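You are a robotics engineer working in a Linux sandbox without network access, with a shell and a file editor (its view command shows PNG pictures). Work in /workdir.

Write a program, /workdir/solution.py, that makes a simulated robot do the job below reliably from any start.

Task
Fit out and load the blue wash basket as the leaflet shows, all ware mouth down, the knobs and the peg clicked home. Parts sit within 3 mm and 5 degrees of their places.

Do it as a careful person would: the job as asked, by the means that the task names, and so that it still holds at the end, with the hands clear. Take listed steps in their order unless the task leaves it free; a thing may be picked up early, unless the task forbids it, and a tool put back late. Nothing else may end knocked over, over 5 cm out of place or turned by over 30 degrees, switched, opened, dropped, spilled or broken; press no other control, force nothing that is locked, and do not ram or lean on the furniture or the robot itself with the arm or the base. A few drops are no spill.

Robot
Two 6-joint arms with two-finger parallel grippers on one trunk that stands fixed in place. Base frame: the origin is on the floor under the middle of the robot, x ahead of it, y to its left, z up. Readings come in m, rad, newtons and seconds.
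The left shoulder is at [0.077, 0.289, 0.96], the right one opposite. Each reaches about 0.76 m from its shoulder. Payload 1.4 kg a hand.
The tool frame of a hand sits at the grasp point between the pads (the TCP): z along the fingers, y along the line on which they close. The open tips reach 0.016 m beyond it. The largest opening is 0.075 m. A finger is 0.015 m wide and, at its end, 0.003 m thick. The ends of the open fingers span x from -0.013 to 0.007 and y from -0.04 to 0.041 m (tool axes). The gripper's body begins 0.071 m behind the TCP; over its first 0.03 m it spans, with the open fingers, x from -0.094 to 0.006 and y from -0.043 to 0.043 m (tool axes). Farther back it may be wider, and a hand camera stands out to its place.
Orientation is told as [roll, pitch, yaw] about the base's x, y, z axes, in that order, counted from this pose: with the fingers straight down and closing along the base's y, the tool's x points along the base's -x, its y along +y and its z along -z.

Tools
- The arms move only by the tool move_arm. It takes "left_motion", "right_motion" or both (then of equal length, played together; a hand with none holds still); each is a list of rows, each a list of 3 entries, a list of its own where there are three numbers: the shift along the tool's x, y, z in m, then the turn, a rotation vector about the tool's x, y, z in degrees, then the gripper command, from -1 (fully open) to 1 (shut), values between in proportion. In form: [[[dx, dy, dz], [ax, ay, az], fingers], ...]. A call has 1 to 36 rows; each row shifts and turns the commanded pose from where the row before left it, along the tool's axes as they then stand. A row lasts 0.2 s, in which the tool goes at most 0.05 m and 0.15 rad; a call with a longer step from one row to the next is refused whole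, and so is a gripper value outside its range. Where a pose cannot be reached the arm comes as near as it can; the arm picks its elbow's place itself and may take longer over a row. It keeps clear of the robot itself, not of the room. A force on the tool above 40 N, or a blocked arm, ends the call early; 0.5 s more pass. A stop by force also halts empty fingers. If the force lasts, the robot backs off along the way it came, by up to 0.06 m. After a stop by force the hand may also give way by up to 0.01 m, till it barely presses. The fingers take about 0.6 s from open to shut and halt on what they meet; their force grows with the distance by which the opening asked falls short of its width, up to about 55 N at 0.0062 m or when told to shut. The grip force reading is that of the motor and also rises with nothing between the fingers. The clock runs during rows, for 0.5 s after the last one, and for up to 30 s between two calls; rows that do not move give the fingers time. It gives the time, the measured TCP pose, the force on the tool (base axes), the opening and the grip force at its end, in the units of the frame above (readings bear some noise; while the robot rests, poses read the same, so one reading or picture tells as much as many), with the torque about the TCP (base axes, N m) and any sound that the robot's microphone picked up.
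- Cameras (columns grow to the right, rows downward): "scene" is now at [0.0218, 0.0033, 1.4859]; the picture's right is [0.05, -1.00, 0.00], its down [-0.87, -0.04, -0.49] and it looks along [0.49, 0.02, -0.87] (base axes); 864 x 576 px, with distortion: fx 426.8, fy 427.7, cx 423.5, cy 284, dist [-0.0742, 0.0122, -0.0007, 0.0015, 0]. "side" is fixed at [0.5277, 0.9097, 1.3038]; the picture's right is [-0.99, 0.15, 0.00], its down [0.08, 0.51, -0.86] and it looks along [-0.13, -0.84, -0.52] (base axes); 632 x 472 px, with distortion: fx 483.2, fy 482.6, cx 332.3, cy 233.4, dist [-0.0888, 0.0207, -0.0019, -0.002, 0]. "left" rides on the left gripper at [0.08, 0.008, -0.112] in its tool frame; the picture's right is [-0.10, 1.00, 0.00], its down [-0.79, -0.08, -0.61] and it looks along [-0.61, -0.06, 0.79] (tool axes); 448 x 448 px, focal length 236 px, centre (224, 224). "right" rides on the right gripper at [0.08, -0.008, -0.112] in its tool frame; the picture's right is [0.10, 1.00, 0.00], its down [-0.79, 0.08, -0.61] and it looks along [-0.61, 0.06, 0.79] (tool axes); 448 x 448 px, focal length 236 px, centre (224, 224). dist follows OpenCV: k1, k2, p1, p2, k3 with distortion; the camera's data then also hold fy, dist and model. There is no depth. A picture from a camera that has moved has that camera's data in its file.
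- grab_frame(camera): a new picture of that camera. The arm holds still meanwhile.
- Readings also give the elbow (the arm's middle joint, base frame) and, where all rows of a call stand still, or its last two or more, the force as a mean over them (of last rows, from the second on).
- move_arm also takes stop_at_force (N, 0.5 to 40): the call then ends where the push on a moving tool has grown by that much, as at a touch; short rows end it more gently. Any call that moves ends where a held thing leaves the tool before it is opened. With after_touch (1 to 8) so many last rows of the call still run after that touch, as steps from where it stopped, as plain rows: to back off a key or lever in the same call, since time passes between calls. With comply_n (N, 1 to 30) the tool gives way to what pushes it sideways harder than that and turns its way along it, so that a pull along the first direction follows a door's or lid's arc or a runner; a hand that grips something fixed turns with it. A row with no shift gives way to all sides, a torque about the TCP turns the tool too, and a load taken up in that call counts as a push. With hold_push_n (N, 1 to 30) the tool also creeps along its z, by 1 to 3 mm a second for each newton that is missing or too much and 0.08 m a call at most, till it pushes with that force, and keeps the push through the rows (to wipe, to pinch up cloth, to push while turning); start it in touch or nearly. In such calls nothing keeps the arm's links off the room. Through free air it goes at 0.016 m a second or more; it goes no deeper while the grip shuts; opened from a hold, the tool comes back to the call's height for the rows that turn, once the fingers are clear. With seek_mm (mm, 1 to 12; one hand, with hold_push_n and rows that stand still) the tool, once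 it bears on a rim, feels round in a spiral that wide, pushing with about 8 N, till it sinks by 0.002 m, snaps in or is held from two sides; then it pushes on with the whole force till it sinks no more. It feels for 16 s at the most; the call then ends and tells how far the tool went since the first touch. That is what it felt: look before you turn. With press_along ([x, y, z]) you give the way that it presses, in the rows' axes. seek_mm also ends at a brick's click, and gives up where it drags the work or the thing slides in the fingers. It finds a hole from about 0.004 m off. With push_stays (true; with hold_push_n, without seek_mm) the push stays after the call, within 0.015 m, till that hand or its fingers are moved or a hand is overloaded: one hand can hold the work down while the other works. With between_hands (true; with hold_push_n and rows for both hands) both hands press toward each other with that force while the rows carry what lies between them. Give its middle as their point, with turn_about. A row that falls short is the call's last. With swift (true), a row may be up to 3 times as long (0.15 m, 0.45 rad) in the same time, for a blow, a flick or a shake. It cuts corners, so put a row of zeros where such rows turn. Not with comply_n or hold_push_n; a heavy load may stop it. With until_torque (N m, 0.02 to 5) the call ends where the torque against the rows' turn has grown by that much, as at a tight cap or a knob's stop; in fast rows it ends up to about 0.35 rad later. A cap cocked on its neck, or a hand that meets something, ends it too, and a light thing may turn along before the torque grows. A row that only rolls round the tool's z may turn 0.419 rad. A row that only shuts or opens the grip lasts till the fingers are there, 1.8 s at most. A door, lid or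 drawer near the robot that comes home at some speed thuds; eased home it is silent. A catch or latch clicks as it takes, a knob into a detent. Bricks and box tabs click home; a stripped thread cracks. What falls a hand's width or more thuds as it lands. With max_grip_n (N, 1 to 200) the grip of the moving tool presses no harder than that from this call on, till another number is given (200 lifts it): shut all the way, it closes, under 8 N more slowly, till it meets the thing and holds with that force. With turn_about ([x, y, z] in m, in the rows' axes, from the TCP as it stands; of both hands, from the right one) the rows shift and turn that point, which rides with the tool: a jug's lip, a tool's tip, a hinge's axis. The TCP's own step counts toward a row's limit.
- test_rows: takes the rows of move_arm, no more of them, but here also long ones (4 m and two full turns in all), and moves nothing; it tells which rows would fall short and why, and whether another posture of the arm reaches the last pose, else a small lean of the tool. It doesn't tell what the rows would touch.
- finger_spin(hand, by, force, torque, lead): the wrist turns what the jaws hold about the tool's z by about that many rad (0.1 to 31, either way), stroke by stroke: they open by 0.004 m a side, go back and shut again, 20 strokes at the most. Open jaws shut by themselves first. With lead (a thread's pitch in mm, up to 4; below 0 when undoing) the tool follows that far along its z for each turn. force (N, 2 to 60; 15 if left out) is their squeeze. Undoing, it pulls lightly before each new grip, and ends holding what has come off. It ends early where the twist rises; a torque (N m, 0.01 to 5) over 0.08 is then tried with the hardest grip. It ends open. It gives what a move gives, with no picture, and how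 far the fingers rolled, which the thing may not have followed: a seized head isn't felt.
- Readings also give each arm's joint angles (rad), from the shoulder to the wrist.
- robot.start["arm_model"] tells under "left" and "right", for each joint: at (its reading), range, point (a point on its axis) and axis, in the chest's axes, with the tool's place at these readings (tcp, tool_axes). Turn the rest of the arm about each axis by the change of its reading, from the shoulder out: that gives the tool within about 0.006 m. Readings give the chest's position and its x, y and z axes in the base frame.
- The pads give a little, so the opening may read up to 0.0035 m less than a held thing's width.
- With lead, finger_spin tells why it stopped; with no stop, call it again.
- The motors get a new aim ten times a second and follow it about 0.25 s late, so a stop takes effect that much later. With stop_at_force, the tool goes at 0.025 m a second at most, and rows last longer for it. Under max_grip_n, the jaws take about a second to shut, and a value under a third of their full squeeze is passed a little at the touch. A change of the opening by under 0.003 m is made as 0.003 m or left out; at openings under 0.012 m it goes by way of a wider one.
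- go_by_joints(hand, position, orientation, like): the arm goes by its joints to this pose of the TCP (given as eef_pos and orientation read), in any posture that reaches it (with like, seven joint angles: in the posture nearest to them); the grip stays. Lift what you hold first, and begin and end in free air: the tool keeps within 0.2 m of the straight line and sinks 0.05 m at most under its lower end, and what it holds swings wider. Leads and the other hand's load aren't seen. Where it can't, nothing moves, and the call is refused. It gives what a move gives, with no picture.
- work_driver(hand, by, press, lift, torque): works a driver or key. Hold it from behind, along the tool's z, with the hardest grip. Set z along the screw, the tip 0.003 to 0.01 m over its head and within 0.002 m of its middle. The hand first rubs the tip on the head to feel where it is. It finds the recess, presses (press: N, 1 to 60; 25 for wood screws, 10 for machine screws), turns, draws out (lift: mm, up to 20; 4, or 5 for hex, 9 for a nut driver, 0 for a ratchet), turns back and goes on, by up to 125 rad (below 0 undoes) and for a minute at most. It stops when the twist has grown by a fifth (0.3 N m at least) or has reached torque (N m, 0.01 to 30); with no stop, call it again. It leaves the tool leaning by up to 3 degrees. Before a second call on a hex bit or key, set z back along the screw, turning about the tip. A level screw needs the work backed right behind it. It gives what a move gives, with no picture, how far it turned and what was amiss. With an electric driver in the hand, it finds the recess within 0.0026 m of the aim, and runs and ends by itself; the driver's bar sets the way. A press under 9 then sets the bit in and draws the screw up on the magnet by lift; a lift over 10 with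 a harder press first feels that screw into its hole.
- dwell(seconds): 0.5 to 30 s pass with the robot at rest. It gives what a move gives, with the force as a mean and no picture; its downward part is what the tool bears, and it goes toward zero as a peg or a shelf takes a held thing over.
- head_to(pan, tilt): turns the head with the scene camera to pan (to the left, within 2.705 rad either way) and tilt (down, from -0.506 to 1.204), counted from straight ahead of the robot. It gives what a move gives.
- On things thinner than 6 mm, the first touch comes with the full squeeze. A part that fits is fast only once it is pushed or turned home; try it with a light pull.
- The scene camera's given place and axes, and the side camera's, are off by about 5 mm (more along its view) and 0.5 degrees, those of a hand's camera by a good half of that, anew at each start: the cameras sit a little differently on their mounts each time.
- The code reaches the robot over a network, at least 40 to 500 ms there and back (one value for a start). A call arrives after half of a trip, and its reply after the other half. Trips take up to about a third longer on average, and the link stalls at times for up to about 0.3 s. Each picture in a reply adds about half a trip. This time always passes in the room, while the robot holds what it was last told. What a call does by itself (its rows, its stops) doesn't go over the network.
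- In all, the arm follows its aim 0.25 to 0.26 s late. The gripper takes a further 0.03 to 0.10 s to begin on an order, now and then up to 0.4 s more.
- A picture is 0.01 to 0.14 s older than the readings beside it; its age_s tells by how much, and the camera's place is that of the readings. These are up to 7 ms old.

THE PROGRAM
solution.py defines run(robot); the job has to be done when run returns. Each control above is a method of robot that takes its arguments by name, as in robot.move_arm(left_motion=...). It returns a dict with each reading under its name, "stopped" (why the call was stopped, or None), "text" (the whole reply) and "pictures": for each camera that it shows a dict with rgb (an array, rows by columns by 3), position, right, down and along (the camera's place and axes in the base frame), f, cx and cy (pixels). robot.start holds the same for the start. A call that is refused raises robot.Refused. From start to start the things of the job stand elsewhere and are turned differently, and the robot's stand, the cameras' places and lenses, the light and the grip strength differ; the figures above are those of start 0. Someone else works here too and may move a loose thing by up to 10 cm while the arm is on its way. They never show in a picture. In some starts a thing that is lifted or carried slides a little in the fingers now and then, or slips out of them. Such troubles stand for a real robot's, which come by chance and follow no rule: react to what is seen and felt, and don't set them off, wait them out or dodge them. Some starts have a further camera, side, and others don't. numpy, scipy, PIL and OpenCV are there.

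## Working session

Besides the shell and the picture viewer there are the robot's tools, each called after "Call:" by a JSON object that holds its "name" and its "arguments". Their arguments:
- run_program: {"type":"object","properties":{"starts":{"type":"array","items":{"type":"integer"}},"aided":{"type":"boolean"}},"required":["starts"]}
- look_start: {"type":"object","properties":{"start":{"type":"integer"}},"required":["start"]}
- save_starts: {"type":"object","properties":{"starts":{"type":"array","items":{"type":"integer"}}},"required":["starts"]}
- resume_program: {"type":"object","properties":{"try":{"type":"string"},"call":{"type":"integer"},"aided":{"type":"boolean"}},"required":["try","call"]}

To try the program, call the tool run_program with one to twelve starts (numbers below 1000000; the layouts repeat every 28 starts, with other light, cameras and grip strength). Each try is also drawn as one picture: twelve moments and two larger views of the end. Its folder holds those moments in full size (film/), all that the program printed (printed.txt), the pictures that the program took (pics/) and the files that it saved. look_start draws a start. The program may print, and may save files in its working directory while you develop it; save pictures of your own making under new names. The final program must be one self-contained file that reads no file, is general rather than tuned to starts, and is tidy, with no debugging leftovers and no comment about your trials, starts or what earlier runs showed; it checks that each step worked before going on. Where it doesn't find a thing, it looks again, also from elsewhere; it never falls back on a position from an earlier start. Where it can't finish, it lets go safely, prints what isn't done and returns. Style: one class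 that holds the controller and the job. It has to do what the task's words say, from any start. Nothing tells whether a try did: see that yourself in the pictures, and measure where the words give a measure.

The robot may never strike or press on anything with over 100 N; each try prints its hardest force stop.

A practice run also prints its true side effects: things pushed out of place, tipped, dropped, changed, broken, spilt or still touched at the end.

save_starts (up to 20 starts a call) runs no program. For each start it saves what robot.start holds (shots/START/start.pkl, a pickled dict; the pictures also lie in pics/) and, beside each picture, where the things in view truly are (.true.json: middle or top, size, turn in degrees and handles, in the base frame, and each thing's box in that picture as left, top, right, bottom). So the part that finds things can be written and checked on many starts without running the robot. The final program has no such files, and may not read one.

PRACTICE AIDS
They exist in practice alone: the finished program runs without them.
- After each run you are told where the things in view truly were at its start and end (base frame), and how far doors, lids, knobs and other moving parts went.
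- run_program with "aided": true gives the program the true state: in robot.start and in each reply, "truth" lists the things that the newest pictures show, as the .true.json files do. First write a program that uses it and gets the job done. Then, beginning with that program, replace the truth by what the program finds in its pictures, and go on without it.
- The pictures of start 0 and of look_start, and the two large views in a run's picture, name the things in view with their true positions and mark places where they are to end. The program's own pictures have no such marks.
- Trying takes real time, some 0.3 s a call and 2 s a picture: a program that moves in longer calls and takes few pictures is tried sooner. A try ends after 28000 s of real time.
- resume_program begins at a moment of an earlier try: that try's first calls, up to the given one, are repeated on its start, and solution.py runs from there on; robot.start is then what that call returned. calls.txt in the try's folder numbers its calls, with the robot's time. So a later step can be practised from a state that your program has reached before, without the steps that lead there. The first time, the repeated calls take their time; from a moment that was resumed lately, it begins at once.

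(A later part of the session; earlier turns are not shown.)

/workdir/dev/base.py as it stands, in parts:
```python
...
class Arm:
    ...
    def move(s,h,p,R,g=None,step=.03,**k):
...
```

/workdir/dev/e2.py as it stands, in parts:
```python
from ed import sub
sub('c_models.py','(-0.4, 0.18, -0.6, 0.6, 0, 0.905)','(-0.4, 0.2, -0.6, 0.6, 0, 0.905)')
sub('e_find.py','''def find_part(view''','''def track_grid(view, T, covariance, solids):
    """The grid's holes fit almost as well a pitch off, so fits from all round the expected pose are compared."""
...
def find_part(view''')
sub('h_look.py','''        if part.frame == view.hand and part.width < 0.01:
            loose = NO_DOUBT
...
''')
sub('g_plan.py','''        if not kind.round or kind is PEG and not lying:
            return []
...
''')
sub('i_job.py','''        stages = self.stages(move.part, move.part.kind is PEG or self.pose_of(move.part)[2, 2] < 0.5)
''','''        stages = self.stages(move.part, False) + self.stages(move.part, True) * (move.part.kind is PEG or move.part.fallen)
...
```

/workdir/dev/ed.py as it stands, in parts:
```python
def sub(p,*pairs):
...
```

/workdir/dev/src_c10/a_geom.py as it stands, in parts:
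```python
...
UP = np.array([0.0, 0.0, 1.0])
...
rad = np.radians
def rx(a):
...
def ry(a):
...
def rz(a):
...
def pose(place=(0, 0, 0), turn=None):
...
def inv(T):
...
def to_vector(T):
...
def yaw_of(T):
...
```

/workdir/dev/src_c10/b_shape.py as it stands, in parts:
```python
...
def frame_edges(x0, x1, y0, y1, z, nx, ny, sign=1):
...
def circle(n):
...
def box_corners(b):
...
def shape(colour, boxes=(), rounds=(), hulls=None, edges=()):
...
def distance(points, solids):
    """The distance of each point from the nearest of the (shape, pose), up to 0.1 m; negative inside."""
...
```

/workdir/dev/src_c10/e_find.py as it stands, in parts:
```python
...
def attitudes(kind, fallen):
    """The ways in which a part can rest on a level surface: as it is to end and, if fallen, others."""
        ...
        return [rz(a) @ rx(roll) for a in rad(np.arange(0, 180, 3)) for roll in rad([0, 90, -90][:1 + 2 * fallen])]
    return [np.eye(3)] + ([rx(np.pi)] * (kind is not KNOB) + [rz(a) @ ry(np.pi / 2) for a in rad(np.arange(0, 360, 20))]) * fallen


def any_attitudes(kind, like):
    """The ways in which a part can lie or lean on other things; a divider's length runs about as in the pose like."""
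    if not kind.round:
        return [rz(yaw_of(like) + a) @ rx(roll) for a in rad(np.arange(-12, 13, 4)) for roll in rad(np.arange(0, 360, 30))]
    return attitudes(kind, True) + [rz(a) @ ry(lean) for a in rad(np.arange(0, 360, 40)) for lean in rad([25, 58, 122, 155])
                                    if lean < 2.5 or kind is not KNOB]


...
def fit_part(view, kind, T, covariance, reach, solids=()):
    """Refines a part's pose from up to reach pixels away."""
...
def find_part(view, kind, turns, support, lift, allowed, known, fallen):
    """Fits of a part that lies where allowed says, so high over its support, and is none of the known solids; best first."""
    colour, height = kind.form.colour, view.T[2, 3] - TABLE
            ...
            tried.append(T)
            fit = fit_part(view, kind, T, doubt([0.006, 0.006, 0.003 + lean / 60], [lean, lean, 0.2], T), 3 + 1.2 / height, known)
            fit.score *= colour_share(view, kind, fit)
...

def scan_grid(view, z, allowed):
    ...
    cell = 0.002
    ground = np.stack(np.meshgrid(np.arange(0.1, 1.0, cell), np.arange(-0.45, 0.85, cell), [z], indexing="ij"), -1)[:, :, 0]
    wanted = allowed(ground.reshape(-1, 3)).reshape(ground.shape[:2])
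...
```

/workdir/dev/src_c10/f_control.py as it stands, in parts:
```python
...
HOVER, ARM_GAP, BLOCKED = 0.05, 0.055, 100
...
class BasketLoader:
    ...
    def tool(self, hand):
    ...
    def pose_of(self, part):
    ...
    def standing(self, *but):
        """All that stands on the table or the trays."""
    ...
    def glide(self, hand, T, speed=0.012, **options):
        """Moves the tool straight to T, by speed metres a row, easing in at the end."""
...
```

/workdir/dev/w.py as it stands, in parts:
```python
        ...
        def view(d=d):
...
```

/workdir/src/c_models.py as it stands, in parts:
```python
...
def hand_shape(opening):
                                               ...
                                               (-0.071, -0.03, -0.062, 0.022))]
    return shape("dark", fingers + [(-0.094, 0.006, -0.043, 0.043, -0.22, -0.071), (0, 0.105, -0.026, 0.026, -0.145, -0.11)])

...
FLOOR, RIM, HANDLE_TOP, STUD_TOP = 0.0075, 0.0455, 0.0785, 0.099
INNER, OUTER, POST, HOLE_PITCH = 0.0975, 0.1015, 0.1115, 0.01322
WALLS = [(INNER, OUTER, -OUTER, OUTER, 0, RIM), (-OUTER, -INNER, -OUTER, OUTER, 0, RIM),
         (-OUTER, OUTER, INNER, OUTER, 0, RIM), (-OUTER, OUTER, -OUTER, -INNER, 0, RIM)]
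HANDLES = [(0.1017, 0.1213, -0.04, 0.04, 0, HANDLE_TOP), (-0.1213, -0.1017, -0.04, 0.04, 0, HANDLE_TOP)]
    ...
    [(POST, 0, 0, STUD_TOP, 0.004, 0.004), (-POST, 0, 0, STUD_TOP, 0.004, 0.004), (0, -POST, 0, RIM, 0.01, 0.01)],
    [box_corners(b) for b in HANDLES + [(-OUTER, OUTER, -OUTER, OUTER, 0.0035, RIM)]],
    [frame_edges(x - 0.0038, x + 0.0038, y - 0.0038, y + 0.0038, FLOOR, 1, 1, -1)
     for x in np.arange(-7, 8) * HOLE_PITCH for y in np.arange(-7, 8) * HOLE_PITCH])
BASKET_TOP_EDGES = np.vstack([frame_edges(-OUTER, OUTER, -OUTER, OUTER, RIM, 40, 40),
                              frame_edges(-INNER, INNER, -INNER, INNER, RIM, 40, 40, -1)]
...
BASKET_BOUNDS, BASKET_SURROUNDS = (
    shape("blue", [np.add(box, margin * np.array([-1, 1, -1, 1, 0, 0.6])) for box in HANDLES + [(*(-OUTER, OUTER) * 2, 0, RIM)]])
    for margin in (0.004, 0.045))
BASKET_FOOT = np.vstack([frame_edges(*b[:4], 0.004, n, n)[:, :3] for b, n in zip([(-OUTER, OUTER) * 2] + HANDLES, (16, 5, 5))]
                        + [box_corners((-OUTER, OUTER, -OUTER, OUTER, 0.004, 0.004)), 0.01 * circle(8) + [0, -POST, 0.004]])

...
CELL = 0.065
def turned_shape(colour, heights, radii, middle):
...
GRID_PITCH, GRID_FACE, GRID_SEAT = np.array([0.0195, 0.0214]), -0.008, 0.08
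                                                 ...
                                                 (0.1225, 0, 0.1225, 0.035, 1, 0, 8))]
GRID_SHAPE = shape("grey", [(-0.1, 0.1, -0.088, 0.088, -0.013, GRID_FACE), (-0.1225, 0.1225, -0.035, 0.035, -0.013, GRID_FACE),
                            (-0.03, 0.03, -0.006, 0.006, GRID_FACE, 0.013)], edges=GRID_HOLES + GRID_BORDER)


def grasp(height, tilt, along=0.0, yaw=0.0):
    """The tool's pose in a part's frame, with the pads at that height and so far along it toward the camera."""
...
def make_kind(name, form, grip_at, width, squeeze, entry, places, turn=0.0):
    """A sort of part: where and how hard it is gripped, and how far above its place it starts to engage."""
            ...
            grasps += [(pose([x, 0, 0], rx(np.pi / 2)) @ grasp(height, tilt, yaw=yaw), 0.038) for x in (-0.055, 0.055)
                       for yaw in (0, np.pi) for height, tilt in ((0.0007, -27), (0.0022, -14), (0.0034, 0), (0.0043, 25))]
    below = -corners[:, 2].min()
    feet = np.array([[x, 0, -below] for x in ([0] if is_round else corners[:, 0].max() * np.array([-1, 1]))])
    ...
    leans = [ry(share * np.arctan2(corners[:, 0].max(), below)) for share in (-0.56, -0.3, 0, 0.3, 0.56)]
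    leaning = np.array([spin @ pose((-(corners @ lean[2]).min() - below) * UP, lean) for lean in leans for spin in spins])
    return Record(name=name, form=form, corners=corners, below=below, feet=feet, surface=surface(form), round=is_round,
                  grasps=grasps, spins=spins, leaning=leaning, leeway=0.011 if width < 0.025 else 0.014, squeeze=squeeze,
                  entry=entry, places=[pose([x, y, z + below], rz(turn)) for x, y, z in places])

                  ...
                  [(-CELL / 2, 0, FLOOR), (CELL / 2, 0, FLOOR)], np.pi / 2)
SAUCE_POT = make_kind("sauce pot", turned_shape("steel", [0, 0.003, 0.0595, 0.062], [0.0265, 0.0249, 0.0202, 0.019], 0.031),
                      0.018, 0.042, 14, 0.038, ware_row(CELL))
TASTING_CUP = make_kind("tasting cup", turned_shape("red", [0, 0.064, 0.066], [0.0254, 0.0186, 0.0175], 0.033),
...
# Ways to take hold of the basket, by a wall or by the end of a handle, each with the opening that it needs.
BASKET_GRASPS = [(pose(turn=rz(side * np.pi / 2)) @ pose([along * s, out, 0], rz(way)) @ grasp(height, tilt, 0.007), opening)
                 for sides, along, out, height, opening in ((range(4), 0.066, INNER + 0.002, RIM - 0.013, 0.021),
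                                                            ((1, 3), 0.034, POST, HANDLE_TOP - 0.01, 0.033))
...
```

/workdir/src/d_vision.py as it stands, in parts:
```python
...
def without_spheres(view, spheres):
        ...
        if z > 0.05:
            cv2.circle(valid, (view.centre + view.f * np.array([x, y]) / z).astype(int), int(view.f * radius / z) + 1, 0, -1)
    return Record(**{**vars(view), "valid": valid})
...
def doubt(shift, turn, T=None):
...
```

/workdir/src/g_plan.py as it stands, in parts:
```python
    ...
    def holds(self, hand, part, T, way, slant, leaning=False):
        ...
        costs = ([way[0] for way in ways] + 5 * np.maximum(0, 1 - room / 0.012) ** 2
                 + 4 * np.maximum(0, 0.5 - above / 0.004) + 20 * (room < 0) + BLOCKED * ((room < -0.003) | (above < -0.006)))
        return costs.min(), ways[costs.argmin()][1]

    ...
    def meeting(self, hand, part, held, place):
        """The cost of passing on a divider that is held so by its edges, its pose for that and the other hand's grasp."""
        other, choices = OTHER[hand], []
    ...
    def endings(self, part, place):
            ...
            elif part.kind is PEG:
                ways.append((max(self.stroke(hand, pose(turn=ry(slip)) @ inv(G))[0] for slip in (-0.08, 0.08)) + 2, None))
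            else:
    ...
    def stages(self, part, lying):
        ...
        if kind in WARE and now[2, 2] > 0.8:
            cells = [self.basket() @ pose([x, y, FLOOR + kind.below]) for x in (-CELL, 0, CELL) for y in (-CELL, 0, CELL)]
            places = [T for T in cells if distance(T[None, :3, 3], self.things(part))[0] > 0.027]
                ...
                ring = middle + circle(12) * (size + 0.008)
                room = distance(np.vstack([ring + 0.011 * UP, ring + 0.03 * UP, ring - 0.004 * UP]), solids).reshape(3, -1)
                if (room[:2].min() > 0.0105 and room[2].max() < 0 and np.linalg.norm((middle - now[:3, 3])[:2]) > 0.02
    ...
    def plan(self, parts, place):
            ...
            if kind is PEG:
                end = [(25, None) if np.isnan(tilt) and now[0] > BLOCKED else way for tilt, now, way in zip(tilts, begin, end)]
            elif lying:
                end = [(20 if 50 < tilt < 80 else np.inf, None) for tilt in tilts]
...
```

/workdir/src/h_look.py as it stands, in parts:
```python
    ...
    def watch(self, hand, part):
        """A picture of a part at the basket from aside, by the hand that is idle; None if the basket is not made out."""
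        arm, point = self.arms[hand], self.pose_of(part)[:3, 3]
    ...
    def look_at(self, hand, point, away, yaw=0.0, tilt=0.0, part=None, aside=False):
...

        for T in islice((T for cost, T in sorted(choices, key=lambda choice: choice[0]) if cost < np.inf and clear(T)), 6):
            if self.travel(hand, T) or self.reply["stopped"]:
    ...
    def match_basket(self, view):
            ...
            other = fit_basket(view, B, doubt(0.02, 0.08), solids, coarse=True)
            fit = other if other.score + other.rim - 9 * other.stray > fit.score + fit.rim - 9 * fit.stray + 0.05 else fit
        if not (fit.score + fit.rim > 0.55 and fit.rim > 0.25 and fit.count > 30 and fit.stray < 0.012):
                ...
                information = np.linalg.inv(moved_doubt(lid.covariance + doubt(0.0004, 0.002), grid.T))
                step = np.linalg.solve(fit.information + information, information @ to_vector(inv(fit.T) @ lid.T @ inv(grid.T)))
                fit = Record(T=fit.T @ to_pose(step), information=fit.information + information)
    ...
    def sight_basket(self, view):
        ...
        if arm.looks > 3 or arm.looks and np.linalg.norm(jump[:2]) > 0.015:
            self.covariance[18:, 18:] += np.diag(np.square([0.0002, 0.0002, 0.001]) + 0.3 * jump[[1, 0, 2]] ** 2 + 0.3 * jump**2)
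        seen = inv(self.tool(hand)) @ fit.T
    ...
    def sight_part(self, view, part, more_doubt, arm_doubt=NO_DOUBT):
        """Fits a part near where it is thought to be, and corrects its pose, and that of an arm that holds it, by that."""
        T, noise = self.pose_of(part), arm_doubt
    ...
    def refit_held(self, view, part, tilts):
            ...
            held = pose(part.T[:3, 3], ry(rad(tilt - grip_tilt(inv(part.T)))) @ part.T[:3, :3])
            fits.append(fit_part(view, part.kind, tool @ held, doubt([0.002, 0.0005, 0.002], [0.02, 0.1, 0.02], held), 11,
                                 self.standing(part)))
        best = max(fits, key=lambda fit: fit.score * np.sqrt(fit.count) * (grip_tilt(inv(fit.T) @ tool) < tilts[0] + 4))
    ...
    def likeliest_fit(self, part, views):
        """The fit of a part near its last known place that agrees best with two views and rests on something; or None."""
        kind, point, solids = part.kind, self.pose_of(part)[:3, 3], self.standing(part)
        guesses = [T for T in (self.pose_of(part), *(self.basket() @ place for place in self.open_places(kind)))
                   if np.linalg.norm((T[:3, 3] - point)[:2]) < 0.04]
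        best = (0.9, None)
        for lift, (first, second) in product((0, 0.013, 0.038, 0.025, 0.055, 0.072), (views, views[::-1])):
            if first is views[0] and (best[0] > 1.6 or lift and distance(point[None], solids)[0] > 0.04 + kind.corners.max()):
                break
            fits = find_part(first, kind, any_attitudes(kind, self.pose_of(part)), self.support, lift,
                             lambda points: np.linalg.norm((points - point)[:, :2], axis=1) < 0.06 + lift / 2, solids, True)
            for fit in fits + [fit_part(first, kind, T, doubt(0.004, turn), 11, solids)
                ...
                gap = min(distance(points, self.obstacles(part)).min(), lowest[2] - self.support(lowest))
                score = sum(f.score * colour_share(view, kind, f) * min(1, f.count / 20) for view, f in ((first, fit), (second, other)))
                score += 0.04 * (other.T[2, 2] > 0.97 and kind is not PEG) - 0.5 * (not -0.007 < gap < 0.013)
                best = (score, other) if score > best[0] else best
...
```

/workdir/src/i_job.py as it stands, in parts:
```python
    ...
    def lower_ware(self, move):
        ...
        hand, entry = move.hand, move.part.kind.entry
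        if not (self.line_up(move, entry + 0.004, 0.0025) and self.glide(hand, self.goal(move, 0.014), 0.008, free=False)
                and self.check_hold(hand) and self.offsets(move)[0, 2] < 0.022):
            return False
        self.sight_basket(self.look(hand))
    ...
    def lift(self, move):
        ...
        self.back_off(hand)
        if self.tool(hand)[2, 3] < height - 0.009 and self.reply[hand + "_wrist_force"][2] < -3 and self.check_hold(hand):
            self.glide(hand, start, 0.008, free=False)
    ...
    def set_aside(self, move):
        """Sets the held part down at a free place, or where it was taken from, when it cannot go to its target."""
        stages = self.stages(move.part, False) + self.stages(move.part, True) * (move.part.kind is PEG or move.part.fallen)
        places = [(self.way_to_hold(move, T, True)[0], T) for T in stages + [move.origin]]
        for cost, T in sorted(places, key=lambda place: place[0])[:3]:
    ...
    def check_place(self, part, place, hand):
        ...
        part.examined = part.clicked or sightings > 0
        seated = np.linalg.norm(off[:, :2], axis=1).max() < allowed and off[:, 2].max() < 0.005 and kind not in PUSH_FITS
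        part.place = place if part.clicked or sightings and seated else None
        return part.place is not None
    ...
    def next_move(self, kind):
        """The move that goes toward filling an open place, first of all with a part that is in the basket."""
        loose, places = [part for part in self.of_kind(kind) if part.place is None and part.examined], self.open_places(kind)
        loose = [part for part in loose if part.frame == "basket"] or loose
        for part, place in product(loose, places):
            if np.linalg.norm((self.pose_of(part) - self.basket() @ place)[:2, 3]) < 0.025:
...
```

```bash
cd /workdir/dev && python3 - <<'E'
from ed import sub
sub('c_models.py',
 '''    return shape("dark", fingers + [(-0.094, 0.006, -0.043, 0.043, -0.22, -0.071), (0, 0.105, -0.026, 0.026, -0.145, -0.11)])''',
 '''    body, camera = (-0.094, 0.006, -0.043, 0.043, -0.22, -0.071), (0, 0.105, -0.026, 0.026, -0.145, -0.11)
    return shape("dark", fingers + [body, camera])''',
 '''    shape("blue", [np.add(box, margin * np.array([-1, 1, -1, 1, 0, 0.6])) for box in HANDLES + [(*(-OUTER, OUTER) * 2, 0, RIM)]])
''', '''    shape("blue", [np.add(box, margin * np.array([-1, 1, -1, 1, 0, 0.6])) for box in HANDLES + [(*SQUARE, 0, RIM)]])
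''',
 '''BASKET_FOOT = np.vstack([frame_edges(*b[:4], 0.004, n, n)[:, :3] for b, n in zip([(-OUTER, OUTER) * 2] + HANDLES, (16, 5, 5))]
                        + [box_corners((-OUTER, OUTER, -OUTER, OUTER, 0.004, 0.004)), 0.01 * circle(8) + [0, -POST, 0.004]])''',
 '''BASKET_FOOT = np.vstack([frame_edges(*b[:4], 0.004, n, n)[:, :3] for b, n in zip([SQUARE] + HANDLES, (16, 5, 5))]
                        + [box_corners((*SQUARE, 0.004, 0.004)), 0.01 * circle(8) + [0, -POST, 0.004]])''',
 '''WALLS = [(INNER''', '''SQUARE = (-OUTER, OUTER, -OUTER, OUTER)
WALLS = [(INNER''',
 '''[(-OUTER, OUTER, -OUTER, OUTER, 0.0035, RIM)]''', '''[(*SQUARE, 0.0035, RIM)]''',
 '''frame_edges(-OUTER, OUTER, -OUTER, OUTER, RIM, 40, 40)''', '''frame_edges(*SQUARE, RIM, 40, 40)''',
 '''GRID_SHAPE = shape("grey", [(-0.1, 0.1, -0.088, 0.088, -0.013, GRID_FACE), (-0.1225, 0.1225, -0.035, 0.035, -0.013, GRID_FACE),
''', '''GRID_SHAPE = shape("grey", [(-0.1, 0.1, -0.088, 0.088, -0.013, GRID_FACE),
                            (-0.1225, 0.1225, -0.035, 0.035, -0.013, GRID_FACE),
''',
 '''                       for yaw in (0, np.pi) for height, tilt in ((0.0007''', '''                       for yaw in (0, np.pi)
                       for height, tilt in ((0.0007''',
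 '''    leaning = np.array([spin @ pose((-(corners @ lean[2]).min() - below) * UP, lean) for lean in leans for spin in spins])''',
 '''    leaning = np.array([spin @ pose((-(corners @ lean[2]).min() - below) * UP, lean)
                        for lean in leans for spin in spins])''',
 '''leeway=0.011 if width < 0.025 else 0.014, squeeze=squeeze,
                  entry=entry,''', '''leeway=0.011 if width < 0.025 else 0.014,
                  squeeze=squeeze, entry=entry,''',
 '''SAUCE_POT = make_kind("sauce pot", turned_shape(''', '''SAUCE_POT = make_kind("sauce pot",
                      turned_shape(''',
 '''@ pose([along * s, out, 0], rz(way)) @ grasp(height, tilt, 0.007), opening)''', '''@ pose([along * s, out, 0], rz(way)) @ grasp(height, tilt, 0.007),
                  opening)''')
sub('d_vision.py', '''            cv2.circle(valid, (view.centre + view.f * np.array([x, y]) / z).astype(int), int(view.f * radius / z) + 1, 0, -1)''',
 '''            pixel = view.centre + view.f * np.array([x, y]) / z
            cv2.circle(valid, pixel.astype(int), int(view.f * radius / z) + 1, 0, -1)''')
sub('e_find.py', '''    return [np.eye(3)] + ([rx(np.pi)] * (kind is not KNOB) + [rz(a) @ ry(np.pi / 2) for a in rad(np.arange(0, 360, 20))]) * fallen''',
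 '''    toppled = [rx(np.pi)] * (kind is not KNOB) + [rz(a) @ ry(np.pi / 2) for a in rad(np.arange(0, 360, 20))]
    return [np.eye(3)] + toppled * fallen''',
 '''        return [rz(yaw_of(like) + a) @ rx(roll) for a in rad(np.arange(-12, 13, 4)) for roll in rad(np.arange(0, 360, 30))]
    return attitudes(kind, True) + [rz(a) @ ry(lean) for a in rad(np.arange(0, 360, 40)) for lean in rad([25, 58, 122, 155])
                                    if lean < 2.5 or kind is not KNOB]''',
 '''        return [rz(yaw_of(like) + a) @ rx(roll)
                for a in rad(np.arange(-12, 13, 4)) for roll in rad(np.arange(0, 360, 30))]
    return attitudes(kind, True) + [rz(a) @ ry(lean) for a in rad(np.arange(0, 360, 40))
                                    for lean in rad([25, 58, 122, 155]) if lean < 2.5 or kind is not KNOB]''',
 '''"""Fits of a part that lies where allowed says, so high over its support, and is none of the known solids; best first."""''',
 '''"""Fits, best first, of a part that lies where allowed, so high over its support, and is none of those known."""''',
 '''            fit = fit_part(view, kind, T, doubt([0.006, 0.006, 0.003 + lean / 60], [lean, lean, 0.2], T), 3 + 1.2 / height, known)''',
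 '''            spread = doubt([0.006, 0.006, 0.003 + lean / 60], [lean, lean, 0.2], T)
            fit = fit_part(view, kind, T, spread, 3 + 1.2 / height, known)''',
 '''    ground = np.stack(np.meshgrid(np.arange(0.1, 1.0, cell), np.arange(-0.45, 0.85, cell), [z], indexing="ij"), -1)[:, :, 0]''',
 '''    ground = np.meshgrid(np.arange(0.1, 1.0, cell), np.arange(-0.45, 0.85, cell), [z], indexing="ij")
    ground = np.stack(ground, -1)[:, :, 0]''')
sub('g_plan.py', ''' + 20 * (room < 0) + BLOCKED * ((room''', ''' + 20 * (room < 0)
                 + BLOCKED * ((room''',
 '''"""The cost of passing on a divider that is held so by its edges, its pose for that and the other hand's grasp."""''',
 '''"""The cost of passing on a divider held so by its edges, its pose for that and the other hand's grasp."""''',
 '''                ways.append((max(self.stroke(hand, pose(turn=ry(slip)) @ inv(G))[0] for slip in (-0.08, 0.08)) + 2, None))''',
 '''                cost = max(self.stroke(hand, pose(turn=ry(slip)) @ inv(G))[0] for slip in (-0.08, 0.08))
                ways.append((cost + 2, None))''',
 '''for x in (-CELL, 0, CELL) for y in (-CELL, 0, CELL)]''', '''for x, y in product((-CELL, 0, CELL), repeat=2)]''',
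 '''                room = distance(np.vstack([ring + 0.011 * UP, ring + 0.03 * UP, ring - 0.004 * UP]), solids).reshape(3, -1)''',
 '''                room = distance(np.vstack([ring + z * UP for z in (0.011, 0.03, -0.004)]), solids).reshape(3, -1)''',
 '''now[0] > BLOCKED else way for tilt''', '''now[0] > BLOCKED else way
                       for tilt''')
sub('h_look.py', '''"""A picture of a part at the basket from aside, by the hand that is idle; None if the basket is not made out."""''',
 '''"""A picture of a part at the basket from aside, by the idle hand; None if the basket is not made out."""''',
 '''        for T in islice((T for cost, T in sorted(choices, key=lambda choice: choice[0]) if cost < np.inf and clear(T)), 6):''',
 '''        choices.sort(key=lambda choice: choice[0])
        for T in islice((T for cost, T in choices if cost < np.inf and clear(T)), 6):''',
 '''            fit = other if other.score + other.rim - 9 * other.stray > fit.score + fit.rim - 9 * fit.stray + 0.05 else fit''',
 '''            if other.score + other.rim - 9 * other.stray > fit.score + fit.rim - 9 * fit.stray + 0.05:
                fit = other''',
 '''                step = np.linalg.solve(fit.information + information, information @ to_vector(inv(fit.T) @ lid.T @ inv(grid.T)))''',
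 '''                pull = information @ to_vector(inv(fit.T) @ lid.T @ inv(grid.T))
                step = np.linalg.solve(fit.information + information, pull)''',
 '''            self.covariance[18:, 18:] += np.diag(np.square([0.0002, 0.0002, 0.001]) + 0.3 * jump[[1, 0, 2]] ** 2 + 0.3 * jump**2)''',
 '''            drift = np.square([0.0002, 0.0002, 0.001]) + 0.3 * jump[[1, 0, 2]] ** 2 + 0.3 * jump**2
            self.covariance[18:, 18:] += np.diag(drift)''',
 '''"""Fits a part near where it is thought to be, and corrects its pose, and that of an arm that holds it, by that."""''',
 '''"""Fits a part near where it is thought to be, and corrects its pose and that of an arm that holds it."""''',
 '''            fits.append(fit_part(view, part.kind, tool @ held, doubt([0.002, 0.0005, 0.002], [0.02, 0.1, 0.02], held), 11,
                                 self.standing(part)))''',
 '''            spread = doubt([0.002, 0.0005, 0.002], [0.02, 0.1, 0.02], held)
            fits.append(fit_part(view, part.kind, tool @ held, spread, 11, self.standing(part)))''',
 '''"""The fit of a part near its last known place that agrees best with two views and rests on something; or None."""
''', '''"""The fit near a part's last known place that agrees best with two views and rests on something; or None."""
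        def nearby(points):
            return np.linalg.norm((points - point)[:, :2], axis=1) < 0.06 + lift / 2

''',
 '''        best = (0.9, None)
''', '''        best, alone = (0.9, None), distance(point[None], solids)[0] > 0.04 + kind.corners.max()
''',
 '''or lift and distance(point[None], solids)[0] > 0.04 + kind.corners.max()):''', '''or lift and alone):''',
 '''            fits = find_part(first, kind, any_attitudes(kind, self.pose_of(part)), self.support, lift,
                             lambda points: np.linalg.norm((points - point)[:, :2], axis=1) < 0.06 + lift / 2, solids, True)''',
 '''            turns = any_attitudes(kind, self.pose_of(part))
            fits = find_part(first, kind, turns, self.support, lift, nearby, solids, True)''',
 '''min(1, f.count / 20) for view, f in''', '''min(1, f.count / 20)
                            for view, f in''')
sub('i_job.py', '''entry + 0.004, 0.0025) and self.glide(hand, self.goal(move, 0.014), 0.008, free=False)
''', '''entry + 0.004, 0.0025)
                and self.glide(hand, self.goal(move, 0.014), 0.008, free=False)
''',
 '''        if self.tool(hand)[2, 3] < height - 0.009 and self.reply[hand + "_wrist_force"][2] < -3 and self.check_hold(hand):''',
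 '''        caught = self.tool(hand)[2, 3] < height - 0.009 and self.reply[hand + "_wrist_force"][2] < -3
        if caught and self.check_hold(hand):''',
 '''        stages = self.stages(move.part, False) + self.stages(move.part, True) * (move.part.kind is PEG or move.part.fallen)
''', '''        part = move.part
        stages = self.stages(part, False) + (self.stages(part, True) if part.kind is PEG or part.fallen else [])
''',
 '''        seated = np.linalg.norm(off[:, :2], axis=1).max() < allowed and off[:, 2].max() < 0.005 and kind not in PUSH_FITS
        part.place = place if part.clicked or sightings and seated else None''',
 '''        seated = np.linalg.norm(off[:, :2], axis=1).max() < allowed and off[:, 2].max() < 0.005
        part.place = place if part.clicked or sightings and seated and kind not in PUSH_FITS else None''',
 '''        loose, places = [part for part in self.of_kind(kind) if part.place is None and part.examined], self.open_places(kind)
        loose = [part for part in loose if part.frame == "basket"] or loose
''', '''        loose = [part for part in self.of_kind(kind) if part.place is None and part.examined]
        loose, places = [part for part in loose if part.frame == "basket"] or loose, self.open_places(kind)
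''')
E
cd /workdir; awk 'length>120{print FILENAME":"FNR": "$0}' src/*.py; ./dev.sh pe,gr,kn; export OMP_NUM_THREADS=1; time python3 dev/smoke.py 028_start230 130 | tail -5
```

```text
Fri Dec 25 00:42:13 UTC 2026
diverged 67 grab_frame
cpu 40 calls 67
real	0m41.349s
user	0m39.892s
sys	0m1.453s
```

```bash
cd /workdir; cp solution.py runs/032_solution.py
```

```text
(no output)
```

Call:
{"name": "run_program", "arguments": {"starts": [313,300,302,303,278,279,294,296]}}

```text
start 313: the program ran to its end; ended at 523 s after 258 calls; force stops 0; side effects: none; picture: runs/032_start313/film.png
truly, at the start (base frame, m): wash basket middle [0.49, 0.147, 0.789], turned 170.0 degrees; lower divider middle [0.401, 0.452, 0.767], turned -90.0 degrees; upper divider middle [0.469, 0.452, 0.767], turned -90.0 degrees; lower divider middle [0.435, 0.452, 0.767], turned -90.0 degrees; upper divider middle [0.503, 0.452, 0.767], turned -90.0 degrees; sauce pot middle [0.568, -0.16, 0.779], turned -90.0 degrees; sauce pot middle [0.485, -0.077, 0.779], turned -90.0 degrees; sauce pot middle [0.651, -0.243, 0.779], turned -90.0 degrees; tasting cup middle [0.485, -0.243, 0.781], turned -90.0 degrees; tasting cup middle [0.651, -0.077, 0.781], turned -90.0 degrees; tasting cup middle [0.485, -0.16, 0.781], turned -90.0 degrees; milk pot middle [0.568, -0.243, 0.779], turned -90.0 degrees; milk pot middle [0.568, -0.077, 0.779], turned -90.0 degrees; milk pot middle [0.651, -0.16, 0.779], turned -90.0 degrees; hold-down grid middle [0.616, 0.452, 0.761], turned -90.0 degrees; lock knob middle [0.362, -0.114, 0.75], turned -105.0 degrees
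truly, at the end (base frame, m): wash basket middle [0.442, 0.11, 0.789], turned -91.0 degrees; lower divider middle [0.401, 0.452, 0.767], turned -90.0 degrees; upper divider middle [0.469, 0.452, 0.767], turned -90.0 degrees; lower divider middle [0.435, 0.452, 0.767], turned -90.0 degrees; upper divider middle [0.503, 0.452, 0.767], turned -90.0 degrees; sauce pot middle [0.568, -0.16, 0.779], turned -90.0 degrees; sauce pot middle [0.485, -0.077, 0.779], turned -90.0 degrees; sauce pot middle [0.651, -0.243, 0.779], turned -90.0 degrees; tasting cup middle [0.485, -0.243, 0.781], turned -90.0 degrees; tasting cup middle [0.651, -0.077, 0.781], turned -90.0 degrees; tasting cup middle [0.485, -0.16, 0.781], turned -90.0 degrees; milk pot middle [0.568, -0.243, 0.779], turned -90.0 degrees; milk pot middle [0.568, -0.077, 0.779], turned -90.0 degrees; milk pot middle [0.651, -0.16, 0.779], turned -90.0 degrees; hold-down grid middle [0.453, 0.111, 0.833], turned -91.0 degrees; lock knob middle [0.454, 0.222, 0.835], turned -116.0 degrees
Not done: 2 x lower divider
Not done: 2 x upper divider
Not done: 3 x sauce pot
Not done: 3 x tasting cup
Not done: 3 x milk pot
cpu 88 calls 258

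start 300: the program ran to its end; ended at 926 s after 390 calls; force stops 0; side effects: none; picture: runs/032_start300/film.png
truly, at the start (base frame, m): wash basket middle [0.521, 0.035, 0.789], turned -96.0 degrees; lower divider middle [0.4, 0.345, 0.767], turned -90.0 degrees; upper divider middle [0.468, 0.345, 0.767], turned -90.0 degrees; lower divider middle [0.434, 0.345, 0.767], turned -90.0 degrees; upper divider middle [0.502, 0.345, 0.767], turned -90.0 degrees; sauce pot middle [0.568, -0.26, 0.779], turned -90.0 degrees; sauce pot middle [0.485, -0.177, 0.779], turned -90.0 degrees; sauce pot middle [0.651, -0.343, 0.779], turned -90.0 degrees; tasting cup middle [0.485, -0.343, 0.781], turned -90.0 degrees; tasting cup middle [0.651, -0.177, 0.781], turned -90.0 degrees; tasting cup middle [0.485, -0.26, 0.781], turned -90.0 degrees; milk pot middle [0.568, -0.343, 0.779], turned -90.0 degrees; milk pot middle [0.568, -0.177, 0.779], turned -90.0 degrees; milk pot middle [0.651, -0.26, 0.779], turned -90.0 degrees; hold-down grid middle [0.63, 0.36, 0.761], turned 92.0 degrees; lock knob middle [0.369, -0.117, 0.751], turned 24.0 degrees
truly, at the end (base frame, m): wash basket middle [0.438, 0.018, 0.789], turned -90.0 degrees; lower divider middle [0.4, 0.345, 0.767], turned -90.0 degrees; upper divider middle [0.468, 0.345, 0.767], turned -90.0 degrees; lower divider middle [0.434, 0.345, 0.767], turned -90.0 degrees; upper divider middle [0.502, 0.345, 0.767], turned -90.0 degrees; sauce pot middle [0.568, -0.26, 0.779], turned -90.0 degrees; sauce pot middle [0.485, -0.177, 0.779], turned -90.0 degrees; sauce pot middle [0.651, -0.343, 0.779], turned -90.0 degrees; tasting cup middle [0.485, -0.343, 0.781], turned -90.0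 degrees; tasting cup middle [0.651, -0.177, 0.781], turned -90.0 degrees; tasting cup middle [0.485, -0.26, 0.781], turned -90.0 degrees; milk pot middle [0.568, -0.343, 0.779], turned -90.0 degrees; milk pot middle [0.568, -0.177, 0.779], turned -90.0 degrees; milk pot middle [0.651, -0.26, 0.779], turned -90.0 degrees; hold-down grid middle [0.448, 0.018, 0.833], turned 89.0 degrees; lock knob middle [0.447, -0.094, 0.835], turned -14.0 degrees
Not done: 2 x lower divider
Not done: 2 x upper divider
Not done: 3 x sauce pot
Not done: 3 x tasting cup
Not done: 3 x milk pot
cpu 196 calls 390

start 302: the program ran to its end; ended at 665 s after 304 calls; force stops 0; side effects: none; picture: runs/032_start302/film.png
truly, at the start (base frame, m): wash basket middle [0.504, 0.12, 0.789], turned -177.0 degrees; lower divider middle [0.454, 0.407, 0.767], turned -93.0 degrees; upper divider middle [0.522, 0.403, 0.767], turned -93.0 degrees; lower divider middle [0.488, 0.405, 0.767], turned -93.0 degrees; upper divider middle [0.556, 0.402, 0.767], turned -93.0 degrees; sauce pot middle [0.618, -0.21, 0.779], turned -90.0 degrees; sauce pot middle [0.535, -0.127, 0.779], turned -90.0 degrees; sauce pot middle [0.701, -0.293, 0.779], turned -90.0 degrees; tasting cup middle [0.535, -0.293, 0.781], turned -90.0 degrees; tasting cup middle [0.701, -0.127, 0.781], turned -90.0 degrees; tasting cup middle [0.535, -0.21, 0.781], turned -90.0 degrees; milk pot middle [0.618, -0.293, 0.779], turned -90.0 degrees; milk pot middle [0.618, -0.127, 0.779], turned -90.0 degrees; milk pot middle [0.701, -0.21, 0.779], turned -90.0 degrees; hold-down grid middle [0.668, 0.396, 0.761], turned -93.0 degrees; lock knob middle [0.412, -0.192, 0.75], turned 143.0 degrees
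truly, at the end (base frame, m): wash basket middle [0.48, 0.048, 0.789], turned -91.0 degrees; lower divider middle [0.454, 0.407, 0.767], turned -93.0 degrees; upper divider middle [0.522, 0.403, 0.767], turned -93.0 degrees; lower divider middle [0.488, 0.405, 0.767], turned -93.0 degrees; upper divider middle [0.556, 0.402, 0.767], turned -93.0 degrees; sauce pot middle [0.618, -0.21, 0.779], turned -90.0 degrees; sauce pot middle [0.535, -0.127, 0.779], turned -90.0 degrees; sauce pot middle [0.701, -0.293, 0.779], turned -90.0 degrees; tasting cup middle [0.535, -0.293, 0.781], turned -90.0 degrees; tasting cup middle [0.701, -0.127, 0.781], turned -90.0 degrees; tasting cup middle [0.535, -0.21, 0.781], turned -90.0 degrees; milk pot middle [0.618, -0.293, 0.779], turned -90.0 degrees; milk pot middle [0.618, -0.127, 0.779], turned -90.0 degrees; milk pot middle [0.701, -0.21, 0.779], turned -90.0 degrees; hold-down grid middle [0.491, 0.047, 0.833], turned -91.0 degrees; lock knob middle [0.492, 0.159, 0.835], turned 59.0 degrees
Not done: 2 x lower divider
Not done: 2 x upper divider
Not done: 3 x sauce pot
Not done: 3 x tasting cup
Not done: 3 x milk pot
cpu 132 calls 304

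start 303: the program ran to its end; ended at 431 s after 232 calls; force stops 0; side effects: none; picture: runs/032_start303/film.png
truly, at the start (base frame, m): wash basket middle [0.482, -0.012, 0.789], turned 149.0 degrees; lower divider middle [0.415, 0.298, 0.767], turned -90.0 degrees; upper divider middle [0.483, 0.298, 0.767], turned -90.0 degrees; lower divider middle [0.449, 0.298, 0.767], turned -90.0 degrees; upper divider middle [0.517, 0.298, 0.767], turned -90.0 degrees; sauce pot middle [0.568, -0.31, 0.779], turned -90.0 degrees; sauce pot middle [0.485, -0.227, 0.779], turned -90.0 degrees; sauce pot middle [0.651, -0.393, 0.779], turned -90.0 degrees; tasting cup middle [0.485, -0.393, 0.781], turned -90.0 degrees; tasting cup middle [0.651, -0.227, 0.781], turned -90.0 degrees; tasting cup middle [0.485, -0.31, 0.781], turned -90.0 degrees; milk pot middle [0.568, -0.393, 0.779], turned -90.0 degrees; milk pot middle [0.568, -0.227, 0.779], turned -90.0 degrees; milk pot middle [0.651, -0.31, 0.779], turned -90.0 degrees; hold-down grid middle [0.663, 0.342, 0.761], turned -88.0 degrees; lock knob middle [0.41, -0.227, 0.758], turned -90.0 degrees
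truly, at the end (base frame, m): wash basket middle [0.434, -0.007, 0.789], turned -92.0 degrees; lower divider middle [0.415, 0.298, 0.767], turned -90.0 degrees; upper divider middle [0.483, 0.298, 0.767], turned -90.0 degrees; lower divider middle [0.449, 0.298, 0.767], turned -90.0 degrees; upper divider middle [0.517, 0.298, 0.767], turned -90.0 degrees; sauce pot middle [0.568, -0.31, 0.779], turned -90.0 degrees; sauce pot middle [0.485, -0.227, 0.779], turned -90.0 degrees; sauce pot middle [0.651, -0.393, 0.779], turned -90.0 degrees; tasting cup middle [0.485, -0.393, 0.781], turned -90.0 degrees; tasting cup middle [0.651, -0.227, 0.781], turned -90.0 degrees; tasting cup middle [0.485, -0.31, 0.781], turned -90.0 degrees; milk pot middle [0.568, -0.393, 0.779], turned -90.0 degrees; milk pot middle [0.568, -0.227, 0.779], turned -90.0 degrees; milk pot middle [0.651, -0.31, 0.779], turned -90.0 degrees; hold-down grid middle [0.445, -0.009, 0.833], turned -92.0 degrees; lock knob middle [0.447, 0.104, 0.835], turned -54.0 degrees
Not done: 2 x lower divider
Not done: 2 x upper divider
Not done: 3 x sauce pot
Not done: 3 x tasting cup
Not done: 3 x milk pot
cpu 67 calls 232

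start 278: the program ran to its end; ended at 605 s after 250 calls; force stops 0; side effects: none; picture: runs/032_start278/film.png
truly, at the start (base frame, m): wash basket middle [0.55, 0.144, 0.789], turned -1.0 degrees; lower divider middle [0.41, 0.452, 0.767], turned -91.0 degrees; upper divider middle [0.477, 0.451, 0.767], turned -91.0 degrees; lower divider middle [0.443, 0.452, 0.767], turned -91.0 degrees; upper divider middle [0.511, 0.451, 0.767], turned -91.0 degrees; sauce pot middle [0.579, -0.165, 0.779], turned -88.0 degrees; sauce pot middle [0.493, -0.085, 0.779], turned -88.0 degrees; sauce pot middle [0.664, -0.246, 0.779], turned -88.0 degrees; tasting cup middle [0.498, -0.251, 0.781], turned -88.0 degrees; tasting cup middle [0.659, -0.08, 0.781], turned -88.0 degrees; tasting cup middle [0.496, -0.168, 0.781], turned -88.0 degrees; milk pot middle [0.581, -0.248, 0.779], turned -88.0 degrees; milk pot middle [0.576, -0.082, 0.779], turned -88.0 degrees; milk pot middle [0.662, -0.163, 0.779], turned -88.0 degrees; hold-down grid middle [0.624, 0.449, 0.761], turned -91.0 degrees; lock knob middle [0.381, -0.024, 0.75], turned 8.0 degrees
truly, at the end (base frame, m): wash basket middle [0.448, 0.118, 0.789], turned -89.0 degrees; lower divider middle [0.41, 0.452, 0.767], turned -91.0 degrees; upper divider middle [0.477, 0.451, 0.767], turned -91.0 degrees; lower divider middle [0.444, 0.452, 0.767], turned -91.0 degrees; upper divider middle [0.511, 0.451, 0.767], turned -91.0 degrees; sauce pot middle [0.579, -0.165, 0.779], turned -88.0 degrees; sauce pot middle [0.493, -0.085, 0.779], turned -88.0 degrees; sauce pot middle [0.664, -0.246, 0.779], turned -88.0 degrees; tasting cup middle [0.498, -0.251, 0.781], turned -88.0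 degrees; tasting cup middle [0.659, -0.08, 0.781], turned -88.0 degrees; tasting cup middle [0.496, -0.168, 0.781], turned -88.0 degrees; milk pot middle [0.581, -0.248, 0.779], turned -88.0 degrees; milk pot middle [0.576, -0.082, 0.779], turned -88.0 degrees; milk pot middle [0.662, -0.163, 0.779], turned -88.0 degrees; hold-down grid middle [0.459, 0.118, 0.833], turned -89.0 degrees; lock knob middle [0.457, 0.23, 0.835], turned 90.0 degrees
Not done: 2 x lower divider
Not done: 2 x upper divider
Not done: 3 x sauce pot
Not done: 3 x tasting cup
Not done: 3 x milk pot
cpu 106 calls 250

start 279: the program ran to its end; ended at 1086 s after 475 calls; force stops 0; side effects: none; picture: runs/032_start279/film.png
truly, at the start (base frame, m): wash basket middle [0.532, 0.152, 0.789], turned -11.0 degrees; lower divider middle [0.398, 0.472, 0.767], turned -93.0 degrees; upper divider middle [0.466, 0.468, 0.767], turned -93.0 degrees; lower divider middle [0.432, 0.47, 0.767], turned -93.0 degrees; upper divider middle [0.5, 0.466, 0.767], turned -93.0 degrees; sauce pot middle [0.568, -0.16, 0.779], turned -90.0 degrees; sauce pot middle [0.485, -0.077, 0.779], turned -90.0 degrees; sauce pot middle [0.651, -0.243, 0.779], turned -90.0 degrees; tasting cup middle [0.485, -0.243, 0.781], turned -90.0 degrees; tasting cup middle [0.651, -0.077, 0.781], turned -90.0 degrees; tasting cup middle [0.485, -0.16, 0.781], turned -90.0 degrees; milk pot middle [0.568, -0.243, 0.779], turned -90.0 degrees; milk pot middle [0.568, -0.077, 0.779], turned -90.0 degrees; milk pot middle [0.651, -0.16, 0.779], turned -90.0 degrees; hold-down grid middle [0.613, 0.46, 0.761], turned -93.0 degrees; lock knob middle [0.387, -0.036, 0.758], turned -1.0 degrees
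truly, at the end (base frame, m): wash basket middle [0.429, 0.12, 0.789], turned -89.0 degrees; lower divider middle [0.398, 0.472, 0.767], turned -93.0 degrees; upper divider middle [0.466, 0.468, 0.767], turned -93.0 degrees; lower divider middle [0.432, 0.47, 0.767], turned -93.0 degrees; upper divider middle [0.5, 0.466, 0.767], turned -93.0 degrees; sauce pot middle [0.566, -0.157, 0.779], turned -91.0 degrees; sauce pot middle [0.484, -0.073, 0.779], turned -91.0 degrees; sauce pot middle [0.647, -0.242, 0.779], turned -91.0 degrees; tasting cup middle [0.482, -0.239, 0.781], turned -91.0 degrees; tasting cup middle [0.65, -0.076, 0.781], turned -91.0 degrees; tasting cup middle [0.483, -0.156, 0.781], turned -91.0 degrees; milk pot middle [0.564, -0.241, 0.779], turned -91.0 degrees; milk pot middle [0.567, -0.074, 0.779], turned -91.0 degrees; milk pot middle [0.649, -0.159, 0.779], turned -91.0 degrees; hold-down grid middle [0.44, 0.119, 0.833], turned -89.0 degrees; lock knob middle [0.437, 0.231, 0.835], turned 67.0 degrees
Not done: 2 x lower divider
Not done: 2 x upper divider
Not done: 3 x sauce pot
Not done: 3 x tasting cup
Not done: 3 x milk pot
cpu 183 calls 475

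start 294: the program ran to its end; ended at 588 s after 256 calls; force stops 0; side effects: none; picture: runs/032_start294/film.png
truly, at the start (base frame, m): wash basket middle [0.506, 0.035, 0.789], turned -10.0 degrees; lower divider middle [0.405, 0.344, 0.767], turned -89.0 degrees; upper divider middle [0.473, 0.345, 0.767], turned -89.0 degrees; lower divider middle [0.439, 0.344, 0.767], turned -89.0 degrees; upper divider middle [0.507, 0.345, 0.767], turned -89.0 degrees; sauce pot middle [0.585, -0.25, 0.779], turned -92.0 degrees; sauce pot middle [0.505, -0.163, 0.779], turned -92.0 degrees; sauce pot middle [0.664, -0.336, 0.779], turned -92.0 degrees; tasting cup middle [0.499, -0.329, 0.781], turned -92.0 degrees; tasting cup middle [0.671, -0.17, 0.781], turned -92.0 degrees; tasting cup middle [0.502, -0.246, 0.781], turned -92.0 degrees; milk pot middle [0.581, -0.332, 0.779], turned -92.0 degrees; milk pot middle [0.588, -0.167, 0.779], turned -92.0 degrees; milk pot middle [0.668, -0.253, 0.779], turned -92.0 degrees; hold-down grid middle [0.62, 0.347, 0.761], turned -89.0 degrees; lock knob middle [0.402, -0.131, 0.758], turned 85.0 degrees
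truly, at the end (base frame, m): wash basket middle [0.457, 0.024, 0.789], turned -88.0 degrees; lower divider middle [0.405, 0.344, 0.767], turned -89.0 degrees; upper divider middle [0.473, 0.345, 0.767], turned -89.0 degrees; lower divider middle [0.439, 0.344, 0.767], turned -89.0 degrees; upper divider middle [0.507, 0.345, 0.767], turned -89.0 degrees; sauce pot middle [0.585, -0.249, 0.779], turned -92.0 degrees; sauce pot middle [0.505, -0.163, 0.779], turned -92.0 degrees; sauce pot middle [0.664, -0.336, 0.779], turned -92.0 degrees; tasting cup middle [0.498, -0.329, 0.781], turned -92.0 degrees; tasting cup middle [0.671, -0.17, 0.781], turned -92.0 degrees; tasting cup middle [0.502, -0.246, 0.781], turned -92.0 degrees; milk pot middle [0.581, -0.332, 0.779], turned -92.0 degrees; milk pot middle [0.588, -0.167, 0.779], turned -92.0 degrees; milk pot middle [0.668, -0.253, 0.779], turned -92.0 degrees; hold-down grid middle [0.468, 0.025, 0.833], turned -88.0 degrees; lock knob middle [0.463, 0.136, 0.835], turned 77.0 degrees
Not done: 2 x lower divider
Not done: 2 x upper divider
Not done: 3 x sauce pot
Not done: 3 x tasting cup
Not done: 3 x milk pot
cpu 103 calls 256

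start 296: the program ran to its end; ended at 563 s after 264 calls; force stops 0; side effects: none; picture: runs/032_start296/film.png
truly, at the start (base frame, m): wash basket middle [0.447, 0.165, 0.789], turned -179.0 degrees; lower divider middle [0.35, 0.445, 0.767], turned -90.0 degrees; upper divider middle [0.418, 0.445, 0.767], turned -90.0 degrees; lower divider middle [0.384, 0.445, 0.767], turned -90.0 degrees; upper divider middle [0.452, 0.445, 0.767], turned -90.0 degrees; sauce pot middle [0.522, -0.153, 0.779], turned -87.0 degrees; sauce pot middle [0.434, -0.075, 0.779], turned -87.0 degrees; sauce pot middle [0.609, -0.231, 0.779], turned -87.0 degrees; tasting cup middle [0.444, -0.241, 0.781], turned -87.0 degrees; tasting cup middle [0.6, -0.066, 0.781], turned -87.0 degrees; tasting cup middle [0.439, -0.158, 0.781], turned -87.0 degrees; milk pot middle [0.526, -0.236, 0.779], turned -87.0 degrees; milk pot middle [0.517, -0.071, 0.779], turned -87.0 degrees; milk pot middle [0.604, -0.149, 0.779], turned -87.0 degrees; hold-down grid middle [0.579, 0.475, 0.761], turned 93.0 degrees; lock knob middle [0.362, -0.045, 0.758], turned 86.0 degrees
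truly, at the end (base frame, m): wash basket middle [0.395, 0.104, 0.789], turned -91.0 degrees; lower divider middle [0.35, 0.445, 0.767], turned -90.0 degrees; upper divider middle [0.418, 0.445, 0.767], turned -90.0 degrees; lower divider middle [0.384, 0.445, 0.767], turned -90.0 degrees; upper divider middle [0.452, 0.445, 0.767], turned -90.0 degrees; sauce pot middle [0.521, -0.153, 0.779], turned -87.0 degrees; sauce pot middle [0.434, -0.074, 0.779], turned -87.0 degrees; sauce pot middle [0.608, -0.231, 0.779], turned -87.0 degrees; tasting cup middle [0.443, -0.24, 0.781], turned -87.0 degrees; tasting cup middle [0.599, -0.065, 0.781], turned -87.0 degrees; tasting cup middle [0.438, -0.157, 0.781], turned -87.0 degrees; milk pot middle [0.525, -0.236, 0.779], turned -87.0 degrees; milk pot middle [0.517, -0.07, 0.779], turned -87.0 degrees; milk pot middle [0.604, -0.148, 0.779], turned -87.0 degrees; hold-down grid middle [0.406, 0.103, 0.833], turned 89.0 degrees; lock knob middle [0.408, 0.216, 0.835], turned 168.0 degrees
Not done: 2 x lower divider
Not done: 2 x upper divider
Not done: 3 x sauce pot
Not done: 3 x tasting cup
Not done: 3 x milk pot
cpu 98 calls 264
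```

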